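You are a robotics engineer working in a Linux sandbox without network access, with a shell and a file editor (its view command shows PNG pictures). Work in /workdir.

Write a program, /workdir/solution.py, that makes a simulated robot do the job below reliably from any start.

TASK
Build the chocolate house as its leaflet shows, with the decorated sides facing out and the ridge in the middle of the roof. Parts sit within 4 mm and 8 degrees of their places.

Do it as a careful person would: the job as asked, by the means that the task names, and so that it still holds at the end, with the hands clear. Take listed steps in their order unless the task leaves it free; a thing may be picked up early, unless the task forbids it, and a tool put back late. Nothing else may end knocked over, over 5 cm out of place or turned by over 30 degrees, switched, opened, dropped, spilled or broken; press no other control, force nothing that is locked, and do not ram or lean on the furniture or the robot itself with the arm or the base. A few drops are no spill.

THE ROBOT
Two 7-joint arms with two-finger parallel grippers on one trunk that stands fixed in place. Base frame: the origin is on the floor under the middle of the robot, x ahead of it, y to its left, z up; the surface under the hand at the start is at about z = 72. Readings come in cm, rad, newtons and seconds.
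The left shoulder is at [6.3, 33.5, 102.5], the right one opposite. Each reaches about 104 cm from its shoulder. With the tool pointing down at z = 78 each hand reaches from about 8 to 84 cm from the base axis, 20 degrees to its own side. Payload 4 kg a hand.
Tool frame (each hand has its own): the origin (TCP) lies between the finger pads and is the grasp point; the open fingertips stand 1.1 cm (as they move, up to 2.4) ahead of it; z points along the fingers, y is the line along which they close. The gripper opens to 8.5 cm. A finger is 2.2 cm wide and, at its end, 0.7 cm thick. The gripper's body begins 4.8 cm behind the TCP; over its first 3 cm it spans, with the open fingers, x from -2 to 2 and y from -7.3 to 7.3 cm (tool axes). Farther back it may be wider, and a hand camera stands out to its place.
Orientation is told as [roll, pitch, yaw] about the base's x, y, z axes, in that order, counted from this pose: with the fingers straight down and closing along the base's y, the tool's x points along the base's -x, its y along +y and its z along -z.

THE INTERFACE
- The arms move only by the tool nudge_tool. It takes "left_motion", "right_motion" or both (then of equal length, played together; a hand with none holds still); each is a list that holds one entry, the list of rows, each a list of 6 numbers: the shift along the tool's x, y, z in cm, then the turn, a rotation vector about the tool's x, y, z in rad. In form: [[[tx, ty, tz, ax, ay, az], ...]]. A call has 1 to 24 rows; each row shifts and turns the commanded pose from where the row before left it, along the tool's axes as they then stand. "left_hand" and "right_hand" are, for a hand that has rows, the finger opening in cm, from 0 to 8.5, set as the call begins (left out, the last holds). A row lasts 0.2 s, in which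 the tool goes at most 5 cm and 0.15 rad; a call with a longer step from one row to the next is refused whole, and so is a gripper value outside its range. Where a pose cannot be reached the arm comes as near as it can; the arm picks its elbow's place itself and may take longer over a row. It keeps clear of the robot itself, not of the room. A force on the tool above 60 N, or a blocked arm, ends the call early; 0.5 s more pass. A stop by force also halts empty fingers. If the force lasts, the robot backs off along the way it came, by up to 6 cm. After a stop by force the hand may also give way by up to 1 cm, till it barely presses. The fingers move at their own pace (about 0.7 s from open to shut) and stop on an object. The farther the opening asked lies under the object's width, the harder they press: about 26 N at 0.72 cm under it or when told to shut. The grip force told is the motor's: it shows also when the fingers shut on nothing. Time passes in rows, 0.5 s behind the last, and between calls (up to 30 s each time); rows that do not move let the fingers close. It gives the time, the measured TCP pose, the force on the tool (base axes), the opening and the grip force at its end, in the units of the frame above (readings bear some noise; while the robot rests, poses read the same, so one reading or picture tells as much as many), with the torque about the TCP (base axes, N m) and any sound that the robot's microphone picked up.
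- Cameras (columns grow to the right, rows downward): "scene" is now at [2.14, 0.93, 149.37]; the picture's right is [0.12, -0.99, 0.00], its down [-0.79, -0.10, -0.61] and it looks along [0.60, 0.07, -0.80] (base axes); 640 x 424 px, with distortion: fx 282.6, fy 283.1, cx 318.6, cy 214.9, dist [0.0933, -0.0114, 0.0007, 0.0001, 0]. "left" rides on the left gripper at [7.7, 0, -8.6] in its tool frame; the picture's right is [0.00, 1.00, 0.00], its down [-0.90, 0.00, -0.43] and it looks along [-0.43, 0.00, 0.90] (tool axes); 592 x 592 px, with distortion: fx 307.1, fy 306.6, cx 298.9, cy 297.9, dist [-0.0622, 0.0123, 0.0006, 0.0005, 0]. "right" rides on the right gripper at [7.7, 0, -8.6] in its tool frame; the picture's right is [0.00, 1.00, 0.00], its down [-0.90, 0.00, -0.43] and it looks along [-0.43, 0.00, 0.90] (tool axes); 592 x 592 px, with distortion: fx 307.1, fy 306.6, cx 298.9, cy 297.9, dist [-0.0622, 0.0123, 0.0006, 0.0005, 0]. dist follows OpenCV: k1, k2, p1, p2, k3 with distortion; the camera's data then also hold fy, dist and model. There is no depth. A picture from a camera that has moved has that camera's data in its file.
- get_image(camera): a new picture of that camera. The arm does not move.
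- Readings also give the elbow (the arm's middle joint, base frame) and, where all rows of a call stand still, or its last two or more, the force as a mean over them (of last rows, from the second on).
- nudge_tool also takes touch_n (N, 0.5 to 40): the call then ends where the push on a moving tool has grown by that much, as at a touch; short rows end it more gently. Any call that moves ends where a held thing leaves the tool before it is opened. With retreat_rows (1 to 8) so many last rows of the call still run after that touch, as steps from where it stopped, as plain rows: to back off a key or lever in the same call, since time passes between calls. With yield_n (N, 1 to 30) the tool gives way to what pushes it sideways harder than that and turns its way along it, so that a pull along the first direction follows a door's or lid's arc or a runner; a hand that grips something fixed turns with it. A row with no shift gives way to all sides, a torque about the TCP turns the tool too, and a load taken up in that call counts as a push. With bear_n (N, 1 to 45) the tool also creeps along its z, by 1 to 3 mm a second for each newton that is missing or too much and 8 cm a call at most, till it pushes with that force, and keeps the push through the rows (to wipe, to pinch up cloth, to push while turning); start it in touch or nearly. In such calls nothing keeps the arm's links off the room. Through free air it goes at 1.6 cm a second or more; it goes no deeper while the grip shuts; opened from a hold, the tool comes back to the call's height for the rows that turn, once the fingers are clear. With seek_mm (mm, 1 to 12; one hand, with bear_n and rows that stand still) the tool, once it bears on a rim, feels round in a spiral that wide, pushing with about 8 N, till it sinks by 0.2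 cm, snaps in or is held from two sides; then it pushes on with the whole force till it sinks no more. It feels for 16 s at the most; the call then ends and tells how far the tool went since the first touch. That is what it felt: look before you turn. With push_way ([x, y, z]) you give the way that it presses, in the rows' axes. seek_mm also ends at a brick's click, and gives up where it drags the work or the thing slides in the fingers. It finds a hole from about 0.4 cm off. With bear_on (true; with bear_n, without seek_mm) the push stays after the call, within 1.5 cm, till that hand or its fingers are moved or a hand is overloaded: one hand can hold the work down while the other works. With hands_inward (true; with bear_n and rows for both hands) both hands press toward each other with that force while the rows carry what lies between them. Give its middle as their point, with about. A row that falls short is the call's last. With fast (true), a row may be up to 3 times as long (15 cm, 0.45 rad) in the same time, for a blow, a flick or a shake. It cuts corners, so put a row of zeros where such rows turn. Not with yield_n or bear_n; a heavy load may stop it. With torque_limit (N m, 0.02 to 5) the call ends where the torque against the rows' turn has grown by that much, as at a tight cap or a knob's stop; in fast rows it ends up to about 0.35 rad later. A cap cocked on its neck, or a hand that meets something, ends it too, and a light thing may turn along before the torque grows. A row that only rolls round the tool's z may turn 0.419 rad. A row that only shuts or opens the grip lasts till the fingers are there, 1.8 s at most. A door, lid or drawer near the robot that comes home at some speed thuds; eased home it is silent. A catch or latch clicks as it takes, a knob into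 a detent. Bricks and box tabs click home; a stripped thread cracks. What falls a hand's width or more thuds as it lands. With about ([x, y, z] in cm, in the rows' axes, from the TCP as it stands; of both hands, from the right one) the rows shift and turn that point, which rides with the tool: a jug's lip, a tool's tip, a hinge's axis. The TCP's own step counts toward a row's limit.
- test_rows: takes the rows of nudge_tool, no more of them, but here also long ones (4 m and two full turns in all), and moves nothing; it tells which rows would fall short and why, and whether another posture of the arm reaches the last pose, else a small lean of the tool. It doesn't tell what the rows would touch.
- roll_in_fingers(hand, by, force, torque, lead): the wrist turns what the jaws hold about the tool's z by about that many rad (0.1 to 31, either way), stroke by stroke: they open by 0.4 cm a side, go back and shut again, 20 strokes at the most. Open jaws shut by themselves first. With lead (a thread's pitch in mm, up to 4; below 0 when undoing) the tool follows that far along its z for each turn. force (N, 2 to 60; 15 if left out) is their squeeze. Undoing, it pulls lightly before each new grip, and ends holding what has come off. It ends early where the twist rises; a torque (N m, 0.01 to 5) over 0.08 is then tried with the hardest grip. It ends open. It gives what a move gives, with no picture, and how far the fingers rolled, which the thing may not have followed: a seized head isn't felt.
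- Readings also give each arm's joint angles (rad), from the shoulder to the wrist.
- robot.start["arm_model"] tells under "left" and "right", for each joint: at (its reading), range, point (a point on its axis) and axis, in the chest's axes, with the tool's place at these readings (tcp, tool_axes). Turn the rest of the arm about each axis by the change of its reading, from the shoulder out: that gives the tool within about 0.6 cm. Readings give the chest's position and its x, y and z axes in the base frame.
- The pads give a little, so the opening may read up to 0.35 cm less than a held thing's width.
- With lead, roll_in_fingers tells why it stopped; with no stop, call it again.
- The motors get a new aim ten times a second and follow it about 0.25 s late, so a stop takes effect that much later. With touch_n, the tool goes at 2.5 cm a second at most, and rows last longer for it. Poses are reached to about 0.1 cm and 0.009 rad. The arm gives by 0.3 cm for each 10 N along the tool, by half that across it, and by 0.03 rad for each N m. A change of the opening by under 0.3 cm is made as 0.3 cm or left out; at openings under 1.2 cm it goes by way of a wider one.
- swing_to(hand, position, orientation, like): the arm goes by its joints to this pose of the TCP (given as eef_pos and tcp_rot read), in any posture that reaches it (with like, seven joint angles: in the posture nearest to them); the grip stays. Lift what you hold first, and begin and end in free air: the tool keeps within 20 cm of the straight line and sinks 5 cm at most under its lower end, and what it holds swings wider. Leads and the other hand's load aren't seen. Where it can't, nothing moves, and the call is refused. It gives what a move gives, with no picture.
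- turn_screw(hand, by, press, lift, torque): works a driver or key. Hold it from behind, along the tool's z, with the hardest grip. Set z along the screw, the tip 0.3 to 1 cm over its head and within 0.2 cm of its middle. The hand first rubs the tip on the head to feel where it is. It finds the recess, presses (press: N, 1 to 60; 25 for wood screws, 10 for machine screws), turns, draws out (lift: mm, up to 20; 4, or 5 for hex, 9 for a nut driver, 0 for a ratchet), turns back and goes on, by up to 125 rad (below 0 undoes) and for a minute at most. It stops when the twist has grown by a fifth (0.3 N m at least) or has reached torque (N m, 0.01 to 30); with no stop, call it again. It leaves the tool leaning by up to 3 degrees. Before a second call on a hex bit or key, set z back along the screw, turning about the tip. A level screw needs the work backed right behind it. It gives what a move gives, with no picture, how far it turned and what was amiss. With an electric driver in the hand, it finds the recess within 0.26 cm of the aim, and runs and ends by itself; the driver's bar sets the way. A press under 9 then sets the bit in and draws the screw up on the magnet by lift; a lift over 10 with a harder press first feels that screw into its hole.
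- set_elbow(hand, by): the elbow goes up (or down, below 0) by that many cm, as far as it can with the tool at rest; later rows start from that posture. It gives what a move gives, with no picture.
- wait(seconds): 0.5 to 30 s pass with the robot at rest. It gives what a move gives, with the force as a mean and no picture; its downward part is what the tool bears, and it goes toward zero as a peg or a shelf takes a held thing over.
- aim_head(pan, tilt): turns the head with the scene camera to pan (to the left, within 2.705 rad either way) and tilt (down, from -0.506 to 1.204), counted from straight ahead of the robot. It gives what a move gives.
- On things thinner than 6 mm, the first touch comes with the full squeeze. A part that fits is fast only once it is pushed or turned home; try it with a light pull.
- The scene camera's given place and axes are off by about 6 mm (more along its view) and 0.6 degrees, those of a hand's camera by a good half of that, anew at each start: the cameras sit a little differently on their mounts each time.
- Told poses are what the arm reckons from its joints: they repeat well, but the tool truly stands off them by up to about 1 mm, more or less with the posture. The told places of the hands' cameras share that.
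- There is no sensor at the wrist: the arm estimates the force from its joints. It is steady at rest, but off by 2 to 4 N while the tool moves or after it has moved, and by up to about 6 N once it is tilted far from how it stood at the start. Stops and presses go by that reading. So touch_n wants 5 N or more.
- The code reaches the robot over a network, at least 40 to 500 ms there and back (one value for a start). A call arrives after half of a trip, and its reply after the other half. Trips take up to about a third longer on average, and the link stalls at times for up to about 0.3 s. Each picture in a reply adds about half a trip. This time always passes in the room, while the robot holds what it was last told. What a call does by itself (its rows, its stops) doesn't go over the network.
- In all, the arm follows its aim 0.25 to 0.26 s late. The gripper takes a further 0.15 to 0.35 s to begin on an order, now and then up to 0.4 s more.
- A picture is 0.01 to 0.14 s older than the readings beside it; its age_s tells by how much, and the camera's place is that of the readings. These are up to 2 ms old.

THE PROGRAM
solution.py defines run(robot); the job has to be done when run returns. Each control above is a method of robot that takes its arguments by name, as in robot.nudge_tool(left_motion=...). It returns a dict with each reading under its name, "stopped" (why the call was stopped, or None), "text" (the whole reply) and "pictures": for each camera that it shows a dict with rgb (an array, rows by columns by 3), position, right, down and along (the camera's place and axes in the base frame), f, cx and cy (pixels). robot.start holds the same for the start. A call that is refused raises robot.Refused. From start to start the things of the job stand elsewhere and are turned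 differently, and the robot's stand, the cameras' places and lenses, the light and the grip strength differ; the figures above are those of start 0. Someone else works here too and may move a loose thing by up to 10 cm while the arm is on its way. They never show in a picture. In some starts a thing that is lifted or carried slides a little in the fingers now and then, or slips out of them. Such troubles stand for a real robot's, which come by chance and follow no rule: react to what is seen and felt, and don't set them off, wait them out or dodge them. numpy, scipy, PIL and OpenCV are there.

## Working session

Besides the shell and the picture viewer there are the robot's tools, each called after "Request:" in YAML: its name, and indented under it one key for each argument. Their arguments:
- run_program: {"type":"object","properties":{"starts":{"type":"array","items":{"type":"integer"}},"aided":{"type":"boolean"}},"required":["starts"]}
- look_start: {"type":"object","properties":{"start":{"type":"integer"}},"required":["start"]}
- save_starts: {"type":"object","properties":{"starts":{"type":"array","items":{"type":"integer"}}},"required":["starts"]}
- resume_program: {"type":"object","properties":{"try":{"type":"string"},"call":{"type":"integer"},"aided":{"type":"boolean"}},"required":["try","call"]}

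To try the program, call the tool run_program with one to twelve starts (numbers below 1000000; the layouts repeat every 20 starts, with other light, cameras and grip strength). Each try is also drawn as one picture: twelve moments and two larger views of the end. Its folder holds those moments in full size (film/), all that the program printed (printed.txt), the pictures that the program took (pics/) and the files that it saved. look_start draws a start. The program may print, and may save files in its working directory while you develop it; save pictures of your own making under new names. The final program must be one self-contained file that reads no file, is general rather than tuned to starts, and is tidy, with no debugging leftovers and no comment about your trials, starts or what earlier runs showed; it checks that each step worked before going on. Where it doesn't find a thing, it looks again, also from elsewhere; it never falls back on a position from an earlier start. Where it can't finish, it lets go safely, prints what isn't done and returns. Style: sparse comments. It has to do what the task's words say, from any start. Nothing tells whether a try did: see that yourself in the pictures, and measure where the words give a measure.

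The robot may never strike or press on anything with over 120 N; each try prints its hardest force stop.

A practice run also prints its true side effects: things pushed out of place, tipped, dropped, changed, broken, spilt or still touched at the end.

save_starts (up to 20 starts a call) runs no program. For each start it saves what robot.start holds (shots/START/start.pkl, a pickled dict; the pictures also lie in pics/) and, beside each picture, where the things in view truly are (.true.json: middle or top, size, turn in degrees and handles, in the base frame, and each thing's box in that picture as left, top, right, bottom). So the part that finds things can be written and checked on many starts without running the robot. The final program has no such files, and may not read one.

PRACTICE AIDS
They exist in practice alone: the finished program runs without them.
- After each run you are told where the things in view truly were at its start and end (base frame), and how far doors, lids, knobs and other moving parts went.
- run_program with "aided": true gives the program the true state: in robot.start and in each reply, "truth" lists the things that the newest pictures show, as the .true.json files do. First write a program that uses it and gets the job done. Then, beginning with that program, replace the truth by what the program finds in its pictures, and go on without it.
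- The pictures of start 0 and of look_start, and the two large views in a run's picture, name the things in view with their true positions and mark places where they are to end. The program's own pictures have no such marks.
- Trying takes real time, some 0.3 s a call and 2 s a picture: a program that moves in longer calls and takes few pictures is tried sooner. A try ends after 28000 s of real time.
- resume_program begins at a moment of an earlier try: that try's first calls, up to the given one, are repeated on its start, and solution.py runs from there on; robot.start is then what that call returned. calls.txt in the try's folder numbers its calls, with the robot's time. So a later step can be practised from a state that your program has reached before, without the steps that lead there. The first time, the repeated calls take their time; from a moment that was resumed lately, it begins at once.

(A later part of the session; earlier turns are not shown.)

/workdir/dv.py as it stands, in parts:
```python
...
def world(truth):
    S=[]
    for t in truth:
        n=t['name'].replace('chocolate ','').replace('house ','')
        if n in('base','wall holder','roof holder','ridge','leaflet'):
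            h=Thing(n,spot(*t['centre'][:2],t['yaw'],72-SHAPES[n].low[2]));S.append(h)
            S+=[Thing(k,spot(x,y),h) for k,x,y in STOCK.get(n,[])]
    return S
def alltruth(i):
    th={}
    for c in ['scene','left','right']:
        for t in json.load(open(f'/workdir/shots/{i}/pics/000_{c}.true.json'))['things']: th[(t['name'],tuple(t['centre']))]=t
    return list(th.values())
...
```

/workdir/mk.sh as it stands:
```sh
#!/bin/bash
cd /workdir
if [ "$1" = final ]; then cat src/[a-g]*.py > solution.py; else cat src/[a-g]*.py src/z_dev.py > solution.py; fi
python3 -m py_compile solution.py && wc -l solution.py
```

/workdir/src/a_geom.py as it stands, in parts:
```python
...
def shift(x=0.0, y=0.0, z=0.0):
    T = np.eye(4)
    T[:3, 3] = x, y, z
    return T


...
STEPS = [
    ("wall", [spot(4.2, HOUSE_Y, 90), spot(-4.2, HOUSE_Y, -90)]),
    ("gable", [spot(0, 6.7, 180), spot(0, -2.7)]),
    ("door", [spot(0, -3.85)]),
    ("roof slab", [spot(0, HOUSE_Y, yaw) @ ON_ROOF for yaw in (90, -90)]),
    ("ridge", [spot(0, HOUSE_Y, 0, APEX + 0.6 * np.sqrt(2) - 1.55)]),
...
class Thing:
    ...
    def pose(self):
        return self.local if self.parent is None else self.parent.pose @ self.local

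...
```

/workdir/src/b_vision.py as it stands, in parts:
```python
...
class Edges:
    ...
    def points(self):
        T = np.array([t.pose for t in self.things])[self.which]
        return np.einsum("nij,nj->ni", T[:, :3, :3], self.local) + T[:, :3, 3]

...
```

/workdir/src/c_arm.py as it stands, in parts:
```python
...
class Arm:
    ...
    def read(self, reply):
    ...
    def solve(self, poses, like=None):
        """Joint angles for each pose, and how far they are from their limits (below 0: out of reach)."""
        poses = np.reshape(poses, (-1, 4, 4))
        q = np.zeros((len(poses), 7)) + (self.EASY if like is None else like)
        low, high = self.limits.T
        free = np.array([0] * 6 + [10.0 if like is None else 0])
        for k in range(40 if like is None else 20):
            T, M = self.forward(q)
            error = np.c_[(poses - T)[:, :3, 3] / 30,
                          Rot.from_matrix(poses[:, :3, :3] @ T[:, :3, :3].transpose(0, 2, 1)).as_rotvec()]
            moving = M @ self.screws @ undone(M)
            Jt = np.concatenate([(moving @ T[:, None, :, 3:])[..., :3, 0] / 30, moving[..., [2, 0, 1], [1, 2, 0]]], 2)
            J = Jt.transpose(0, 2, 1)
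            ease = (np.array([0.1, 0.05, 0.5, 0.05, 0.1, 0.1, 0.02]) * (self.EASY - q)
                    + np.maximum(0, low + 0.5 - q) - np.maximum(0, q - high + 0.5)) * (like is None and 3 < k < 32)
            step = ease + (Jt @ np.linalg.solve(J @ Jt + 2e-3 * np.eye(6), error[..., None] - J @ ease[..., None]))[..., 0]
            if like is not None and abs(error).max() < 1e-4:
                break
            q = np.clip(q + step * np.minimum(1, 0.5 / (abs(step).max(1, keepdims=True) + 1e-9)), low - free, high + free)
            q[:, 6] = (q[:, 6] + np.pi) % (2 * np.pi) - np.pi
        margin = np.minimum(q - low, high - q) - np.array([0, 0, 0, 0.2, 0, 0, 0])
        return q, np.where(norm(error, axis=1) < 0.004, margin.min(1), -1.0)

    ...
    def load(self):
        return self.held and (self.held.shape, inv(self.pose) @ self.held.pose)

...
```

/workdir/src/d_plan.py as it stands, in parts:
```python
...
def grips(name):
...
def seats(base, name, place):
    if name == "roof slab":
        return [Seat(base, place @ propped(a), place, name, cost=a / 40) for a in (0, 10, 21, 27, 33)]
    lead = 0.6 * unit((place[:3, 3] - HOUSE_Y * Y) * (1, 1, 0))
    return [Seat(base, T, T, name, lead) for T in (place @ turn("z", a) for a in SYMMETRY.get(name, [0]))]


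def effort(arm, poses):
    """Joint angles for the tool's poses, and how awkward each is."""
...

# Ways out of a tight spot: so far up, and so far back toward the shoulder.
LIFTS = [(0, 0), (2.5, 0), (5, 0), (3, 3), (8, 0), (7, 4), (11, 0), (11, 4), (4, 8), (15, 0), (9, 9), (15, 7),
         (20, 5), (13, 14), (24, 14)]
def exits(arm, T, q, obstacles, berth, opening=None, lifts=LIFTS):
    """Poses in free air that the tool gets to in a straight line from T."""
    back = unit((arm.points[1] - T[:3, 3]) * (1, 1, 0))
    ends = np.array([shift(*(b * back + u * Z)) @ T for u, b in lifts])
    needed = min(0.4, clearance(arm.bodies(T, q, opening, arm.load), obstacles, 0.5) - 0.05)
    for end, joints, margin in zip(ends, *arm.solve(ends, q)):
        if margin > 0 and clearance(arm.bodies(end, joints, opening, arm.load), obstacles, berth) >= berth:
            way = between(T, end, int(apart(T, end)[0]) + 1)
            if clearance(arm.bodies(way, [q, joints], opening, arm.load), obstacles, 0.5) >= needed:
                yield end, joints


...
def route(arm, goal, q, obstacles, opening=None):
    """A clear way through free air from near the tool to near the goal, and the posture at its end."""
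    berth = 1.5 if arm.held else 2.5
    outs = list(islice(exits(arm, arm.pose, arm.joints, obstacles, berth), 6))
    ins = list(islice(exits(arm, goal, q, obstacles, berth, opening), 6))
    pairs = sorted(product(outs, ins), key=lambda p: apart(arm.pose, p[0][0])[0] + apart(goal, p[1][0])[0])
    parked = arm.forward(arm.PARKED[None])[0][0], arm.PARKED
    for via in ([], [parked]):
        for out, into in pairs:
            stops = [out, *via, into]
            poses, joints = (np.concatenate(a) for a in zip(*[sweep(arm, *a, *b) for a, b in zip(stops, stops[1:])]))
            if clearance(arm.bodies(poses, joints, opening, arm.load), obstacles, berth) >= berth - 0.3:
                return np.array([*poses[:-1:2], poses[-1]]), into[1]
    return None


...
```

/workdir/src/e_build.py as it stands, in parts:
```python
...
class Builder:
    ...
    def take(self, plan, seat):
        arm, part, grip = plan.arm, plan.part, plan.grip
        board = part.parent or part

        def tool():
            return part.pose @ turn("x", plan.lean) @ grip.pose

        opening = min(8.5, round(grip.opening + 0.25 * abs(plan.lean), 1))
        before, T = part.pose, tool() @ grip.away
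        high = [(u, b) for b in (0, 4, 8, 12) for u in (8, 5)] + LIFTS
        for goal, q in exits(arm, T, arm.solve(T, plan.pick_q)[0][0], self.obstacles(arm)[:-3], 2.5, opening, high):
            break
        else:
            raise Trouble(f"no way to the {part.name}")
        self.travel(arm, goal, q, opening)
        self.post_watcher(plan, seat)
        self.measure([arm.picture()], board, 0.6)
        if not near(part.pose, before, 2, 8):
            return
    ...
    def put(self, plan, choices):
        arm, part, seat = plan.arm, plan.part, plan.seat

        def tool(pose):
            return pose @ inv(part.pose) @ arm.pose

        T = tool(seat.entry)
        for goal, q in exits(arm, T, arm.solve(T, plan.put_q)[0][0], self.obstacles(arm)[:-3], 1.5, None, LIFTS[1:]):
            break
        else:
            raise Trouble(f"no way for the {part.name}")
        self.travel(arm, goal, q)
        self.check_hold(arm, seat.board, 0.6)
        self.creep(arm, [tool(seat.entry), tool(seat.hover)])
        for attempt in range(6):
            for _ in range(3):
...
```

```bash
cd /workdir && cat > t3.py <<'E'
from dv import *
class R: pass
i=1
r=R();r.start=pickle.load(open(f'/workdir/shots/{i}/start.pkl','rb'))
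arm=Arm(r,'left');W=world(alltruth(i));base=[t for t in W if t.name=='base'][0]
for n,pls in STEPS[:2]:
    for p,pl in zip([t for t in W if t.name==n],pls): p.parent=base;p.local=pl
p=[t for t in W if t.name=='door'][0];seat=seats(base,'door',STEPS[2][1][0])[0]
print(base.pose,p.pose)
seen=set()
for g in grips('door'):
    k=tuple(g.pose[:3,:3].round(2).ravel())
    if k in seen or not -0.01<g.pose[1,2]<0.8 or g.pose[2,2]>0: continue
    seen.add(k)
    (q,c),(q2,c2)=effort(arm,(p.pose@g.pose)[None]),effort(arm,(seat.pose@g.pose)[None])
    print(g.pose[:3,2],g.pose[:3,0],q[0],c,q2[0],c2)
E
python3 t3.py
```

```text
[[-0.1   0.99  0.   49.7 ]
 [-0.99 -0.1   0.    3.3 ]
 [ 0.    0.    1.   73.7 ]
 [ 0.    0.    0.    1.  ]] [[-0.24  0.97  0.   42.18]
 [-0.97 -0.24  0.   24.78]
 [ 0.    0.    1.   73.6 ]
 [ 0.    0.    0.    1.  ]]
[ 0.  0. -1.] [ 0. -1.  0.] [ 0.45  0.64  0.31  2.12 -0.44  0.45 -2.69] [0.67] [ 0.55  0.79 -0.13  1.67  0.15  0.69  2.49] [0.]
[ 0.  0. -1.] [-0.  1.  0.] [ 0.2   0.62 -0.03  2.11  0.04  0.41 -0.01] [0.62] [ 0.6   0.78 -0.04  1.68  0.05  0.68 -0.57] [0.]
[ 0.    0.26 -0.97] [ 0.   -0.97 -0.26] [ 0.14  0.59 -0.1   2.38 -0.54 -0.1  -2.57] [inf] [ 1.19  0.81  0.7   1.95 -0.89  0.43 -2.96] [2.66]
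[ 0.    0.26 -0.97] [-0.    0.97  0.26] [ 0.2   0.58 -0.02  2.38 -0.   -0.08  0.03] [inf] [ 0.79  0.71  0.08  1.93  0.33  0.3  -0.93] [0.23]
[ 0.    0.5  -0.87] [ 0.   -0.87 -0.5 ] [-0.08  0.76 -0.39  2.53 -0.31 -0.76 -2.75] [inf] [ 0.86  0.73  0.    2.14 -1.23 -0.37 -2.61] [1.37]
[ 0.    0.5  -0.87] [-0.    0.87  0.5 ] [ 0.16  0.7  -0.06  2.53 -0.02 -0.72  0.07] [inf] [ 1.19  0.77  0.46  2.15 -0.45 -0.11 -0.34] [2.27]
[ 0.    0.71 -0.71] [ 0.   -0.71 -0.71] [ 0.19  1.08 -0.    2.53 -3.05  1.62  0.05] [inf] [ 0.77  0.9  -0.31  2.27 -0.98 -0.98 -2.96] [2.72]
[ 0.    0.71 -0.71] [-0.    0.71  0.71] [ 0.11  1.09 -0.1   2.53  0.   -1.62  0.13] [inf] [ 1.07  0.86  0.1   2.28 -0.85 -0.73 -0.07] [inf]
```

```bash
cd /workdir && python3 - <<'E'
s=open('src/c_arm.py').read()
s=s.replace("margin = np.minimum(q - low, high - q) - np.array([0, 0, 0, 0.2, 0, 0, 0])","margin = np.minimum(q - low - (0, 0, 0, 0.2, 0, 0, 0), high - q)")
open('src/c_arm.py','w').write(s)
s=open('src/d_plan.py').read()
a=s.index("# Ways out");b=s.index("    needed = min(0.4")
s=s[:a]+'''def exits(arm, T, q, obstacles, berth, opening=None, height=0.0):
    """Poses in free air that the tool gets to in a straight line from T, those nearest to the height first."""
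    ahead = np.arctan2(*(arm.points[1] - T[:3, 3])[1::-1])
    sideways = [(0, 0)] + [(r * np.cos(ahead + a), r * np.sin(ahead + a))
                           for r, angles in ((3.5, (0, 1, -1, 2, -2, 3)), (8, (0, 1, -1)), (14, (0,))) for a in angles]
    steps = sorted(((*side, up) for side in sideways for up in (0, 2.5, 5, 8, 11, 15, 20)),
                   key=lambda s: 1.5 * norm(s[:2]) + abs(s[2] - height) + 9 * (s[2] < height))
    ends = np.array([shift(*step) @ T for step in steps])
'''+s[b:]
s=s.replace("islice(exits(arm, arm.pose, arm.joints, obstacles, berth), 6)","islice(exits(arm, arm.pose, arm.joints, obstacles, berth), 0, 24, 3)").replace("islice(exits(arm, goal, q, obstacles, berth, opening), 6)","islice(exits(arm, goal, q, obstacles, berth, opening), 0, 24, 3)")
open('src/d_plan.py','w').write(s)
s=open('src/e_build.py').read()
s=s.replace("        high = [(u, b) for b in (0, 4, 8, 12) for u in (8, 5)] + LIFTS\n","").replace("2.5, opening, high)","2.5, opening, 8)").replace("1.5, None, LIFTS[1:])","1.5, None, 2.5)")
open('src/e_build.py','w').write(s)
E
./mk.sh; export OMP_NUM_THREADS=1 OPENBLAS_NUM_THREADS=1; for i in 1 4 15 16 19; do python3 fake.py $i | grep -v swing; grep TAKE /tmp/fake/log.txt | awk '{printf "%s %s %s %s; ", $4,$5,$6,$7}'; echo; done
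```

```text
1233 solution.py
DEV calls 303 pics 103 sim 0s real 26s cpu 26s
wall right cost 0.6; wall right cost 0.7; gable right cost 0.5; gable right cost 0.5; door left cost 3.2; roof slab left cost; roof slab left cost; ridge left cost 1.0; tree left cost 1.1; tree left cost 1.4; fence left cost 0.6; fence left cost 0.9; 
DEV calls 310 pics 103 sim 0s real 35s cpu 35s
wall right cost 0.5; wall right cost 0.8; gable right cost 0.6; gable right cost 1.8; door left cost 2.3; roof slab left cost; roof slab left cost; ridge left cost 0.9; tree left cost 1.2; tree left cost 2.1; fence left cost 0.7; fence left cost 1.2; 
DEV calls 313 pics 103 sim 0s real 37s cpu 37s
wall right cost 0.2; wall right cost 0.4; gable right cost 0.3; gable right cost 2.1; door right cost 3.1; roof slab left cost; roof slab left cost; ridge right cost 0.6; tree left cost 1.4; tree right cost 2.4; fence left cost 0.9; fence right cost 2.6; 
DEV calls 312 pics 103 sim 0s real 36s cpu 36s
wall right cost 0.2; wall right cost 0.5; gable right cost 0.3; gable right cost 0.3; door right cost 3.1; roof slab left cost; roof slab left cost; ridge right cost 1.0; tree left cost 1.4; tree right cost 2.1; fence left cost 1.0; fence right cost 2.0; 
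[198] trouble in travel no clear way for the right arm
robot).build()
    ~~~~~~~~~~~~~~~~~~~~^^
  File "/workdir/solution.py", line 1128, in build
    self.put(plan, None)
    ~~~~~~~~^^^^^^^^^^^^
  File "/workdir/solution.py", line 1196, in g
    try: r = f(*a, **k)
             ~^^^^^^^^^
  File "/workdir/solution.py", line 1077, in put
    self.travel(arm, goal, q)
    ~~~~~~~~~~~^^^^^^^^^^^^^^
  File "/workdir/solution.py", line 1196, in g
    try: r = f(*a, **k)
             ~^^^^^^^^^
  File "/workdir/solution.py", line 898, in travel
    raise Trouble(f"no clear way for the {arm.side} arm")
solution.Trouble: no clear way for the right arm

DEV calls 198 pics 65 sim 0s real 15s cpu 15s
wall right cost 0.2; wall right cost 0.4; gable right cost 0.2; gable right cost 0.2; door left cost 2.7; roof slab left cost; roof slab left cost; ridge right cost 1.0; 
```

Request:
run_program:
  starts: [0,2,3]
  aided: true

```text
start 0: the program ran to its end; ended at 49 s after 19 calls; force stops 0; side effects: none; picture: runs/005_start0/film.png
truly, at the start (base frame, cm): chocolate house base middle [65.6, 6.2, 72.8], turned -98.0 degrees; chocolate gable middle [73.9, -19.5, 78.0], turned -97.0 degrees; chocolate gable middle [66.9, -18.6, 78.0], turned -97.0 degrees; chocolate wall middle [59.9, -17.8, 75.6], turned -97.0 degrees; chocolate wall middle [53.0, -17.0, 75.6], turned -97.0 degrees; chocolate door middle [61.0, 29.1, 75.3], turned -67.0 degrees; chocolate tree middle [54.6, 26.0, 76.4], turned -67.0 degrees; chocolate tree middle [48.2, 31.6, 76.4], turned -67.0 degrees; chocolate fence middle [57.9, 36.5, 74.7], turned -67.0 degrees; chocolate fence middle [53.1, 34.4, 74.7], turned -67.0 degrees; chocolate roof slab middle [70.8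, 38.5, 76.2], turned -67.0 degrees; chocolate roof slab middle [64.8, 36.0, 76.2], turned -67.0 degrees; chocolate ridge middle [47.8, 6.3, 74.2], turned 14.0 degrees; roof holder middle [60.4, 34.1, 72.8], turned -67.0 degrees; wall holder middle [63.4, -18.2, 72.8], turned -97.0 degrees; chocolate house leaflet middle [90.8, 30.4, 85.3], turned -93.0 degrees
truly, at the end (base frame, cm): chocolate house base middle [65.6, 6.2, 72.8], turned -98.0 degrees; chocolate gable middle [73.9, -19.5, 78.0], turned -97.0 degrees; chocolate gable middle [66.9, -18.6, 78.0], turned -97.0 degrees; chocolate wall middle [59.9, -17.8, 75.6], turned -97.0 degrees; chocolate wall middle [53.0, -17.0, 75.6], turned -97.0 degrees; chocolate door middle [61.0, 29.1, 75.3], turned -67.0 degrees; chocolate tree middle [54.6, 26.0, 76.4], turned -67.0 degrees; chocolate tree middle [48.2, 31.6, 76.4], turned -67.0 degrees; chocolate fence middle [57.9, 36.5, 74.7], turned -67.0 degrees; chocolate fence middle [53.1, 34.4, 74.7], turned -67.0 degrees; chocolate roof slab middle [70.8, 38.5, 76.2], turned -67.0 degrees; chocolate roof slab middle [64.8, 36.0, 76.2], turned -67.0 degrees; chocolate ridge middle [47.8, 6.3, 74.2], turned 14.0 degrees; wide stock bag middle [57.0, 66.0, 76.0], turned 86.0 degrees; roof holder middle [60.4, 34.1, 72.8], turned -67.0 degrees
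Traceback (most recent call last):
  File "solution.py", line 1230, in run
    try: _run(_Robot(robot))
         ~~~~^^^^^^^^^^^^^^^
  File "solution.py", line 1136, in run
    Builder(robot).build()
    ~~~~~~~~~~~~~~~~~~~~^^
  File "solution.py", line 1125, in build
    plan, k = self.choose(name, places)
              ~~~~~~~~~~~^^^^^^^^^^^^^^
  File "solution.py", line 1111, in choose
    key = min(plans, key=total)
ValueError: min() iterable argument is empty

DEV calls 19 pics 7 sim 49s real 55s cpu 2s

start 2: the program ran to its end; ended at 461 s after 263 calls; force stops 0; side effects: house tree is still touched; picture: runs/005_start2/film.png
truly, at the start (base frame, cm): chocolate house base middle [49.0, 3.7, 72.8], turned 108.0 degrees; chocolate gable middle [58.7, -22.2, 78.0], turned -92.0 degrees; chocolate gable middle [51.7, -22.0, 78.0], turned -92.0 degrees; chocolate wall middle [44.7, -21.8, 75.6], turned -92.0 degrees; chocolate wall middle [37.7, -21.6, 75.6], turned -92.0 degrees; chocolate door middle [43.6, 24.1, 75.3], turned -92.0 degrees; chocolate tree middle [36.5, 24.0, 76.4], turned -92.0 degrees; chocolate tree middle [33.0, 31.8, 76.4], turned -92.0 degrees; chocolate fence middle [43.9, 32.1, 74.7], turned -92.0 degrees; chocolate fence middle [38.7, 32.3, 74.7], turned -92.0 degrees; chocolate roof slab middle [56.4, 28.6, 76.2], turned -92.0 degrees; chocolate roof slab middle [49.9, 28.8, 76.2], turned -92.0 degrees; chocolate ridge middle [30.8, -14.6, 74.2], turned 176.0 degrees; wall holder middle [48.2, -21.9, 72.8], turned -92.0 degrees; chocolate house leaflet middle [74.3, 30.3, 85.3], turned -92.0 degrees; roof holder middle [45.2, 28.9, 72.8], turned -92.0 degrees
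truly, at the end (base frame, cm): chocolate house base middle [49.0, 3.7, 72.8], turned 108.0 degrees; chocolate gable middle [51.6, 4.5, 78.0], turned 109.0 degrees; chocolate gable middle [42.6, 1.6, 78.0], turned -71.0 degrees; chocolate wall middle [48.5, -1.0, 75.6], turned 18.0 degrees; chocolate wall middle [45.8, 7.0, 75.6], turned -162.0 degrees; chocolate door middle [52.6, 4.9, 75.3], turned 108.0 degrees; chocolate tree middle [36.5, 24.0, 76.4], turned -92.0 degrees; chocolate tree middle [48.8, 12.5, 77.7], turned 18.0 degrees; chocolate fence middle [43.9, 32.1, 74.7], turned -92.0 degrees; chocolate fence middle [38.7, 32.3, 74.7], turned -92.0 degrees; chocolate roof slab middle [46.4, 5.5, 80.7], turned -161.0 degrees; chocolate roof slab middle [47.9, 0.6, 80.7], turned 19.0 degrees; chocolate ridge middle [47.2, 3.1, 84.8], turned 109.0 degrees; roof holder middle [45.2, 28.9, 72.8], turned -92.0 degrees; wall holder middle [48.2, -21.9, 72.8], turned -92.0 degrees; chocolate house leaflet middle [74.3, 30.3, 85.3], turned -92.0 degrees
[263] trouble in put the tree does not go in
Traceback (most recent call last):
  File "solution.py", line 1230, in run
    try: _run(_Robot(robot))
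         ~~~~^^^^^^^^^^^^^^^
  File "solution.py", line 1136, in run
    Builder(robot).build()
    ~~~~~~~~~~~~~~~~~~~~^^
  File "solution.py", line 1128, in build
    self.put(plan, None)
    ~~~~~~~~^^^^^^^^^^^^
  File "solution.py", line 1196, in g
    try: r = f(*a, **k)
             ~^^^^^^^^^
  File "solution.py", line 1092, in put
    raise Trouble(f"the {part.name} does not go in")
<run_path>.Trouble: the tree does not go in

DEV calls 263 pics 93 sim 461s real 674s cpu 50s

start 3: the program ran to its end; ended at 80 s after 27 calls; force stops 0; side effects: none; picture: runs/005_start3/film.png
truly, at the start (base frame, cm): chocolate house base middle [48.9, -4.9, 72.8], turned -90.0 degrees; chocolate gable middle [62.0, -36.4, 78.0], turned -102.0 degrees; chocolate gable middle [55.1, -35.0, 78.0], turned -102.0 degrees; chocolate wall middle [48.3, -33.5, 75.6], turned -102.0 degrees; chocolate wall middle [41.4, -32.1, 75.6], turned -102.0 degrees; chocolate door middle [41.8, 12.9, 75.3], turned -99.0 degrees; chocolate tree middle [34.7, 13.6, 76.4], turned -99.0 degrees; chocolate tree middle [32.2, 21.7, 76.4], turned -99.0 degrees; chocolate fence middle [43.0, 20.8, 74.7], turned -99.0 degrees; chocolate fence middle [37.8, 21.6, 74.7], turned -99.0 degrees; chocolate roof slab middle [55.0, 15.8, 76.2], turned -99.0 degrees; chocolate roof slab middle [48.6, 16.7, 76.2], turned -99.0 degrees; chocolate ridge middle [32.8, -7.6, 74.2], turned -151.0 degrees; wall holder middle [51.7, -34.3, 72.8], turned -102.0 degrees; roof holder middle [43.9, 17.4, 72.8], turned -99.0 degrees; chocolate house leaflet middle [72.3, 19.1, 85.3], turned -87.0 degrees
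truly, at the end (base frame, cm): chocolate house base middle [48.9, -4.9, 72.8], turned -90.0 degrees; chocolate gable middle [62.0, -36.4, 78.0], turned -102.0 degrees; chocolate gable middle [55.1, -35.0, 78.0], turned -102.0 degrees; chocolate wall middle [48.3, -33.5, 75.6], turned -102.0 degrees; chocolate wall middle [41.4, -32.1, 75.6], turned -102.0 degrees; chocolate door middle [41.8, 12.9, 75.3], turned -99.0 degrees; chocolate tree middle [34.7, 13.6, 76.4], turned -99.0 degrees; chocolate tree middle [32.2, 21.7, 76.4], turned -99.0 degrees; chocolate fence middle [43.0, 20.8, 74.7], turned -99.0 degrees; chocolate fence middle [37.8, 21.6, 74.7], turned -99.0 degrees; chocolate roof slab middle [55.0, 15.8, 76.2], turned -99.0 degrees; chocolate roof slab middle [48.6, 16.6, 76.2], turned -99.0 degrees; chocolate ridge middle [32.8, -7.6, 74.2], turned -151.0 degrees; roof holder middle [43.9, 17.4, 72.8], turned -99.0 degrees; wall holder middle [51.7, -34.3, 72.8], turned -102.0 degrees; chocolate house leaflet middle [72.3, 19.1, 85.3], turned -87.0 degrees
[27] trouble in travel the left hand touched something
~~~~~^^^^^^^^^^^^^^^^^^^^^^^^^^^^^^^^^^^^^^^^^^^^^^^^^^^^^^^^
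  File "solution.py", line 1196, in g
    try: r = f(*a, **k)
             ~^^^^^^^^^
  File "solution.py", line 948, in watch
    return self.travel(arm, T, q, 8.5)
           ~~~~~~~~~~~^^^^^^^^^^^^^^^^
  File "solution.py", line 1196, in g
    try: r = f(*a, **k)
             ~^^^^^^^^^
  File "solution.py", line 909, in travel
    self.creep(arm, goal)
    ~~~~~~~~~~^^^^^^^^^^^
  File "solution.py", line 913, in creep
    raise Trouble(f"the {arm.side} hand touched something")
<run_path>.Trouble: the left hand touched something

DEV calls 27 pics 7 sim 80s real 86s cpu 3s
```

View /workdir/runs/005_start2/film.png

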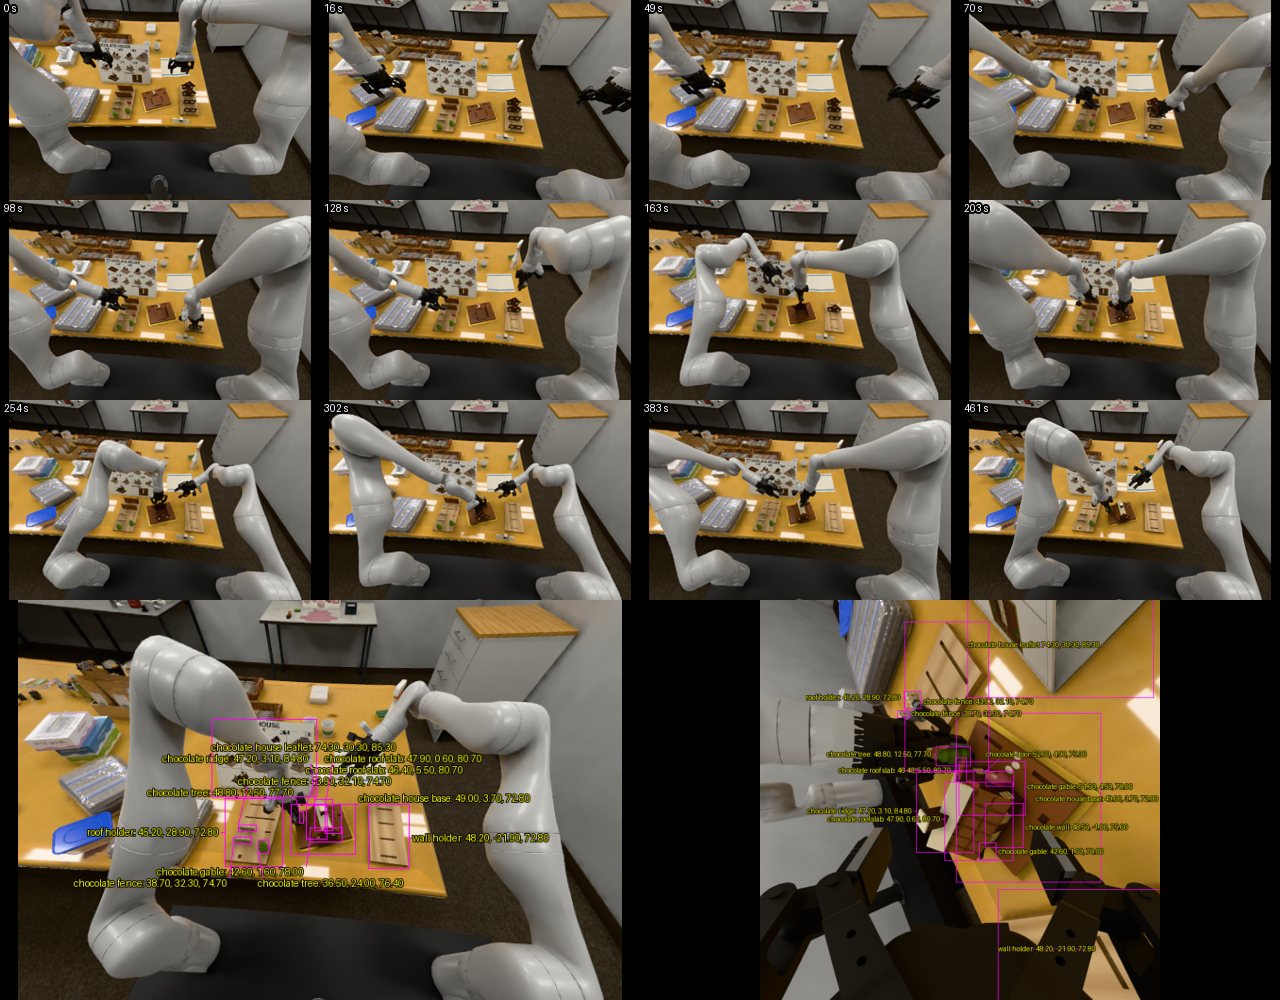

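```bash
cd /workdir; sed -n 1,75p runs/005_start2/log.txt | cut -c1-230; echo ....; tail -22 runs/005_start3/log.txt | head -8 | cut -c1-230; grep -B8 TROUBLE runs/005_start3/log.txt | cut -c1-250
```

```text
[1 5s]     nudge l 23 [ 37.09  47.86 104.78] q [-0.08  0.1   0.41  1.76 -0.04  1.29  0.05] w 8.52 F [0.7, -0.3, -1.2]  
[2 11s]     nudge r 24 [ 48.02 -35.69 102.06] q [-0.1   0.32 -0.1   1.57  0.1   1.29  1.13] w 8.52 F [1.0, 1.5, -1.8]  
[3 15s]     nudge r 18 [ 37.13 -47.86 104.74] q [-0.25  0.1   0.23  1.76 -0.02  1.29  0.02] w 8.52 F [-0.5, 1.3, -1.3]  
[5 16s]   travel left [43.21  7.73 91.34] q [ 0.55  0.29 -0.05  2.1   0.02  0.38 -1.31]
[6 21s]     nudge l 17 [43.23  7.74 91.26] q [ 0.68  0.29  0.11  2.1  -0.09  0.38 -1.21] w 8.52 F [-2.2, -0.2, -0.4]  
[7 21s]  fit#3 pics [2] 0.2s base 895/961 | base [ 0.07 -0.3  -0.08] [-0.   0.3  0. ]
[7 21s]   travel left [43.21  7.73 91.34] q [ 0.52  0.29 -0.08  2.09  0.05  0.38 -0.03]
[8 24s]     nudge l 10 [43.22  7.74 91.34] q [ 0.38  0.3  -0.26  2.09  0.2   0.38 -0.17] w 8.52 F [-1.7, -0.5, -0.2]  
[9 24s]  fit#5 pics [3] 0.2s base 962/1007 | base [-0.35  0.11 -0.02] [ 0.3 -0.1 -0. ]
[9 24s]   travel left [43.21  7.73 91.34] q [ 0.49  0.29 -0.12  2.09  0.08  0.38  1.25]
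[10 27s]     nudge l 11 [43.21  7.71 91.36] q [ 0.1   0.35 -0.61  2.07  0.52  0.44  0.84] w 8.52 F [-2.5, 0.3, -1.0]  
[11 27s]  fit#7 pics [4] 0.2s base 896/898 | base [ 0.01  0.33 -0.18] [-0.1 -0.5  0.1]
[11 27s] MOUNT left [0.13 0.48 0.01] [ 0.3 -0.3 -0.3]
[12 32s]     nudge l 19 [ 36.91  47.92 104.66] q [-0.43  0.09  0.02  1.76 -0.    1.28  0.  ] w 8.52 F [-0.4, 1.1, -2.0]  
[12 32s]   travel right [43.68 -0.91 91.34] q [ 0.6   0.38 -0.12  1.96  0.1   0.43  1.23]
[13 37s]     nudge r 19 [43.53 -0.87 91.38] q [ 0.39  0.4  -0.41  1.96  0.4   0.46  0.95] w 8.52 F [1.2, -2.1, -1.5]  
[14 37s]  fit#9 pics [5] 0.1s base 648/648 | base [ 0.37  0.21 -0.65] [ 0.4 -0.1  0.1]
[14 37s]   travel right [43.68 -0.91 91.34] q [ 0.63  0.37 -0.09  1.96  0.07  0.43 -0.05]
[15 40s]     nudge r 10 [43.65 -0.85 91.38] q [ 0.64  0.37 -0.08  1.96  0.05  0.44 -0.04] w 8.52 F [1.4, 0.5, 0.1]  
[16 40s]  fit#11 pics [6] 0.2s base 698/699 | base [-0.   -0.42 -0.49] [ 0.3 -0.1  0.1]
[16 40s]   travel right [43.68 -0.91 91.34] q [ 0.66  0.37 -0.05  1.96  0.03  0.43 -1.33]
[17 43s]     nudge r 10 [43.69 -1.02 91.34] q [ 0.9   0.37  0.27  1.96 -0.27  0.46 -1.04] w 8.52 F [1.1, 0.7, -0.9]  
[18 43s]  fit#13 pics [7] 0.2s base 698/698 | base [-0.44 -0.12 -0.47] [ 0.1 -0.2 -0.1]
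[18 43s] MOUNT right [ 0.11  0.56 -0.42] [ 0.   0.2 -0.1]
[19 49s]     nudge r 24 [ 39.57 -45.24 103.41] q [ 0.08  0.12  0.51  1.78 -0.09  1.23  0.  ] w 8.52 F [1.8, 0.5, -1.4]  
[20 50s]     nudge r 1 [ 36.98 -47.93 104.6 ] q [ 0.03  0.09  0.54  1.78 -0.05  1.28  0.07] w 8.52 F [1.6, 0.0, -0.8]  
[20 50s] TAKE wall right cost 0.6 lean 0 at [ 44.7  -21.78  73.6 ] grip [0.65 0.   4.43] [-0.26  0.   -0.97] [-0. -1. -0.] q [ 0.03  0.64 -0.05  2.06 -0.53  0.47 -1.19] -> [ 0.58  1.   -0.05  1.17 -0.03  1.24 -0.27]
[20 50s]   travel right [ 44.68 -22.43  90.29] q [ 0.13  0.38  0.09  1.95 -0.4   0.84 -1.38]
[21 54s]     nudge r 12 [ 44.69 -22.38  90.24] q [ 0.43  0.4   0.49  1.95 -0.58  0.92 -1.2 ] w 1.96 F [0.6, 1.4, -0.9]  
[21 54s]   travel left [44.96 18.09 92.49] q [-0.24  0.48 -0.02  2.11 -1.1   0.99 -0.67]
[22 59s]     nudge l 17 [44.92 18.04 92.47] q [-0.28  0.48 -0.08  2.11 -1.08  0.96 -0.7 ] w 8.52 F [-1.5, -0.5, -0.4]  
[22 59s]   watch 4.6s [42.87 29.39 92.4 ]
[23 59s]  fit#16 pics [8] 0.2s older 213/245 wall 83/83 wall 64/64 gable 155/185 gable 152/190 | holder [-0.05 -0.16 -0.03] [-0.1  0.1  0.3]
[24 60s]     nudge r 3 [ 44.59 -22.39  86.27] q [ 0.39  0.47  0.45  2.   -0.66  0.82 -1.11] w 1.96 F [2.0, 0.6, 1.2]  
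[25 64s]     nudge r 18 [ 44.63 -22.36  77.93] q [ 0.3   0.65  0.33  2.08 -0.88  0.61 -0.86] w 1.96 F [1.4, 1.5, 0.1]  
[26 64s]  fit#18 pics [9] 0.2s older 134/148 wall 37/57 wall 67/68 gable 70/100 gable 31/40 | holder [-0.   -0.01  0.05] [-0.1 -0.  -0.1]
[27 66s]     nudge r 1 [ 44.48 -22.39  78.14] q [ 0.3   0.64  0.33  2.08 -0.88  0.61 -0.86] w 1.96 F [1.3, 0.9, -0.1]  
[28 68s]     nudge r 4 [ 44.49 -22.4   78.13] q [ 0.3   0.65  0.34  2.07 -0.87  0.62 -0.87] w 0.6 F [1.3, -0.1, -0.4]  
[29 69s]     nudge r 3 [ 44.46 -22.4   79.67] q [ 0.33  0.61  0.36  2.07 -0.83  0.66 -0.92] w 0.6 F [0.7, 0.4, -1.6]  
[29 69s] PUT wall base [-4.2  2.   0. ] q [ 0.58  1.   -0.05  1.17 -0.03  1.24 -0.27]
[29 69s]   travel right [49.11 -1.34 82.22] q [ 0.57  0.94 -0.05  1.14 -0.03  1.32 -0.27]
[30 70s]     nudge r 2 [ 44.51 -22.4   82.18] q [ 0.36  0.56  0.41  2.05 -0.76  0.72 -0.99] w 0.6 F [-0.1, 0.8, -0.6]  
[31 75s]     nudge r 19 [49.01 -1.33 81.99] q [ 0.63  0.94  0.07  1.15 -0.12  1.32 -0.21] w 0.6 F [1.3, 1.9, 0.1]  
[33 75s]  fit#22 pics [10, 11] 0.3s base 1532/1625 | base [ 0.02 -0.08  0.03] [ 0.4 -0.2 -0.1]; slack [-0.04  0.03 -0.06] [-0.1 -0.  -0.5]
[33 75s]  fit#23 pics [10, 11] 0.1s wall 74/89 | pads [ 0.01  0.01 -0.22] [ 0.3  0.2 -0.3]
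[34 78s]     nudge r 7 [48.96 -0.72 79.32] q [ 0.64  0.98  0.09  1.15 -0.15  1.28 -0.2 ] w 0.6 F [1.4, 0.8, -1.2]  
[36 78s]  fit#26 pics [12, 13] 0.3s base 1407/1507 | base [-0.04  0.   -0.01] [ 0.4 -0.2  0. ]; slack [-0.06  0.01  0.  ] [-0.1  0.  -0.5]
[36 78s]  fit#27 pics [12, 13] 0.1s wall 74/97 | pads [ 0.02 -0.02  0.24] [-0.  -0.2  0.1]
[37 79s]     nudge r 1 [48.98 -0.8  79.44] q [ 0.64  0.98  0.09  1.15 -0.15  1.28 -0.19] w 0.6 F [1.1, -0.2, -1.3]  
[38 82s]     nudge r 7 [48.97 -0.78 78.18] q [ 0.64  1.    0.09  1.15 -0.15  1.27 -0.2 ] w 0.6 F [0.9, 1.0, -0.4]  
[39 83s]     nudge r 4 [48.97 -0.78 78.17] q [ 0.64  1.    0.09  1.15 -0.15  1.26 -0.2 ] w 2.0 F [0.8, 0.4, -0.4]  
[40 86s]     nudge r 8 [49.02 -0.78 82.51] q [ 0.64  0.94  0.09  1.12 -0.14  1.35 -0.21] w 2.0 F [1.4, 0.7, -1.1]  
[42 86s]  fit#30 pics [14, 15] 0.3s base 1482/1541 | base [ 0.   -0.13 -0.04] [-0.  -0.2 -0.2]; slack [ 0.05  0.05 -0.02] [ 0.5 -0.1  0.1]
[42 86s]  fit#31 pics [14, 15] 0.1s wall 150/154 | wall [-0.02 -0.07 -0.09] [-0.3 -0.1  0.1]
[42 86s] TAKE wall right cost 0.6 lean 0 at [ 37.54 -21.51  73.66] grip [-0.65  0.    4.43] [ 0.26  0.   -0.97] [0. 1. 0.] q [ 0.53  0.63 -0.04  2.09  0.42  0.62  0.61] -> [ 0.7   1.06 -0.06  1.01 -0.06  1.31 -0.39]
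[42 86s]   travel right [ 37.57 -20.86  90.35] q [ 0.46  0.37 -0.13  1.96  0.31  0.99  0.76]
[43 88s]     nudge r 2 [48.95 -0.77 84.97] q [ 0.64  0.91  0.09  1.1  -0.14  1.4  -0.21] w 2.0 F [-0.7, 1.9, -2.0]  
[44 91s]     nudge r 12 [ 37.57 -20.85  90.27] q [ 0.47  0.36 -0.12  1.97  0.31  0.98  0.76] w 2.0 F [2.4, -0.1, -1.8]  
[44 91s]   travel left [42.5  26.13 92.48] q [-0.45  0.49  0.01  2.1  -0.94  1.11 -0.6 ]
[45 92s]     nudge l 3 [42.51 26.15 92.5 ] q [-0.45  0.49  0.01  2.1  -0.94  1.11 -0.6 ] w 8.52 F [-0.6, 0.1, -0.4]  
[45 92s]   watch 2.1s [40.43 37.5  92.4 ]
[46 92s]  fit#34 pics [16] 0.1s older 193/244 wall 63/64 gable 147/184 gable 77/91 | holder [ 0.    0.01 -0.06] [-0.3 -0.   0. ]
[47 94s]     nudge r 2 [ 37.58 -20.88  86.23] q [ 0.48  0.45 -0.11  2.02  0.34  0.87  0.72] w 2.0 F [0.4, 0.2, -2.1]  
[48 98s]     nudge r 17 [ 37.64 -20.82  78.01] q [ 0.52  0.63 -0.05  2.08  0.42  0.62  0.61] w 2.0 F [1.6, -0.4, -0.2]  
[49 98s]  fit#36 pics [17] 0.1s older 148/168 wall 64/68 gable 56/78 | holder [ 0.04  0.06 -0.01] [-0.2  0.1  0.1]
[50 100s]     nudge r 4 [ 37.63 -20.83  78.  ] q [ 0.52  0.63 -0.05  2.08  0.43  0.62  0.61] w 0.6 F [1.6, -0.2, -0.4]  
[51 102s]     nudge r 3 [ 37.62 -20.84  79.53] q [ 0.51  0.59 -0.07  2.08  0.41  0.67  0.63] w 0.6 F [1.1, 1.2, -3.0]  
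[51 102s] PUT wall base [4.2 2.  0. ] q [ 0.7   1.06 -0.06  1.01 -0.06  1.31 -0.39]
[51 102s]   travel right [46.34  7.83 82.1 ] q [ 0.71  1.02 -0.06  0.97 -0.06  1.39 -0.41]
[52 103s]     nudge r 2 [ 37.61 -20.94  81.99] q [ 0.49  0.54 -0.09  2.06  0.39  0.74  0.66] w 0.6 F [2.3, 0.3, -2.5]  
[53 106s]     nudge r 13 [46.45  7.93 89.98] q [ 0.76  0.94  0.07  0.86 -0.15  1.58 -0.37] w 0.6 F [0.7, 0.4, -0.9]  
[54 110s]     nudge r 16 [46.31  7.76 82.05] q [ 0.76  1.01  0.06  0.98 -0.16  1.4  -0.36] w 0.6 F [1.1, 0.8, -0.7]  
[56 110s]  fit#40 pics [18, 19] 0.4s base 1295/1427 wall 56/82 | base [-0.02  0.1  -0.01] [ 0.2 -0.1  0.1]; slack [-0.06 -0.   -0.01] [-0.1  0.  -0.3]
[56 110s]  fit#41 pics [18, 19] 0.1s wall 153/159 | pads [ 0.05  0.04 -0.06] [ 0.1  0.2 -0.3]
[57 113s]     nudge r 7 [46.38  7.2  79.26] q [ 0.75  1.04  0.06  1.   -0.15  1.34 -0.35] w 0.6 F [1.4, 1.6, -3.0]  
....
  File "solution.py", line 1017, in take
    self.post_watcher(plan, seat)
    ~~~~~~~~~~~~~~~~~^^^^^^^^^^^^
  File "solution.py", line 1056, in post_watcher
    self.watch(arm.other, plan.part, seat.hover, end[:3, 1], keep_off)
    ~~~~~~~~~~^^^^^^^^^^^^^^^^^^^^^^^^^^^^^^^^^^^^^^^^^^^^^^^^^^^^^^^^
  File "solution.py", line 1196, in g
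    try: r = f(*a, **k)
[23 68s]     nudge r 19 [ 37.31 -47.92 104.66] q [-0.26  0.1   0.21  1.75 -0.02  1.29  0.02] w 8.51 F [-0.9, -2.8, 2.7]  
[23 68s] TAKE wall right cost 0.2 lean 0 at [ 41.43 -32.12  73.6 ] grip [0.   0.   4.41] [ 0.  0. -1.] [0. 1. 0.] q [-0.02  0.58 -0.06  2.15  0.08  0.41  1.26] -> [ 0.41  0.79 -0.12  1.62  0.13  0.74  2.56]
[23 68s]   travel right [ 41.43 -32.12  90.01] q [-0.06  0.31 -0.1   2.02  0.04  0.81  1.29]
[24 72s]     nudge r 14 [ 41.4  -31.99  90.12] q [-0.14  0.31 -0.2   2.02  0.08  0.82  1.26] w 2.01 F [0.9, -1.0, 1.7]  
[24 72s]   travel left [48.01  6.48 83.94] q [-0.08  0.9  -0.08  2.03 -1.5   1.03  1.45]
[25 77s]     nudge l 18 [48.38  6.94 84.3 ] q [-0.07  0.87 -0.06  2.03 -1.5   1.03  1.42] w 8.51 F [-0.5, 4.8, 11.6]  
[26 78s]     swing l  [48.2   6.74 84.34] q [-0.07  0.87 -0.06  2.03 -1.5   1.02  1.42] w 8.51 F [0.7, 4.3, 8.3]  
[27 80s]     nudge l 2 [48.25  6.84 84.39] q [-0.07  0.87 -0.06  2.03 -1.49  1.03  1.43] w 8.51 F [0.3, 1.3, 1.8] stopped in row 2 (left hand): the force on the tool changed by as much as was asked; the commanded pose now lies on the row's line, as f
[27 80s] TROUBLE in travel the left hand touched something
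```

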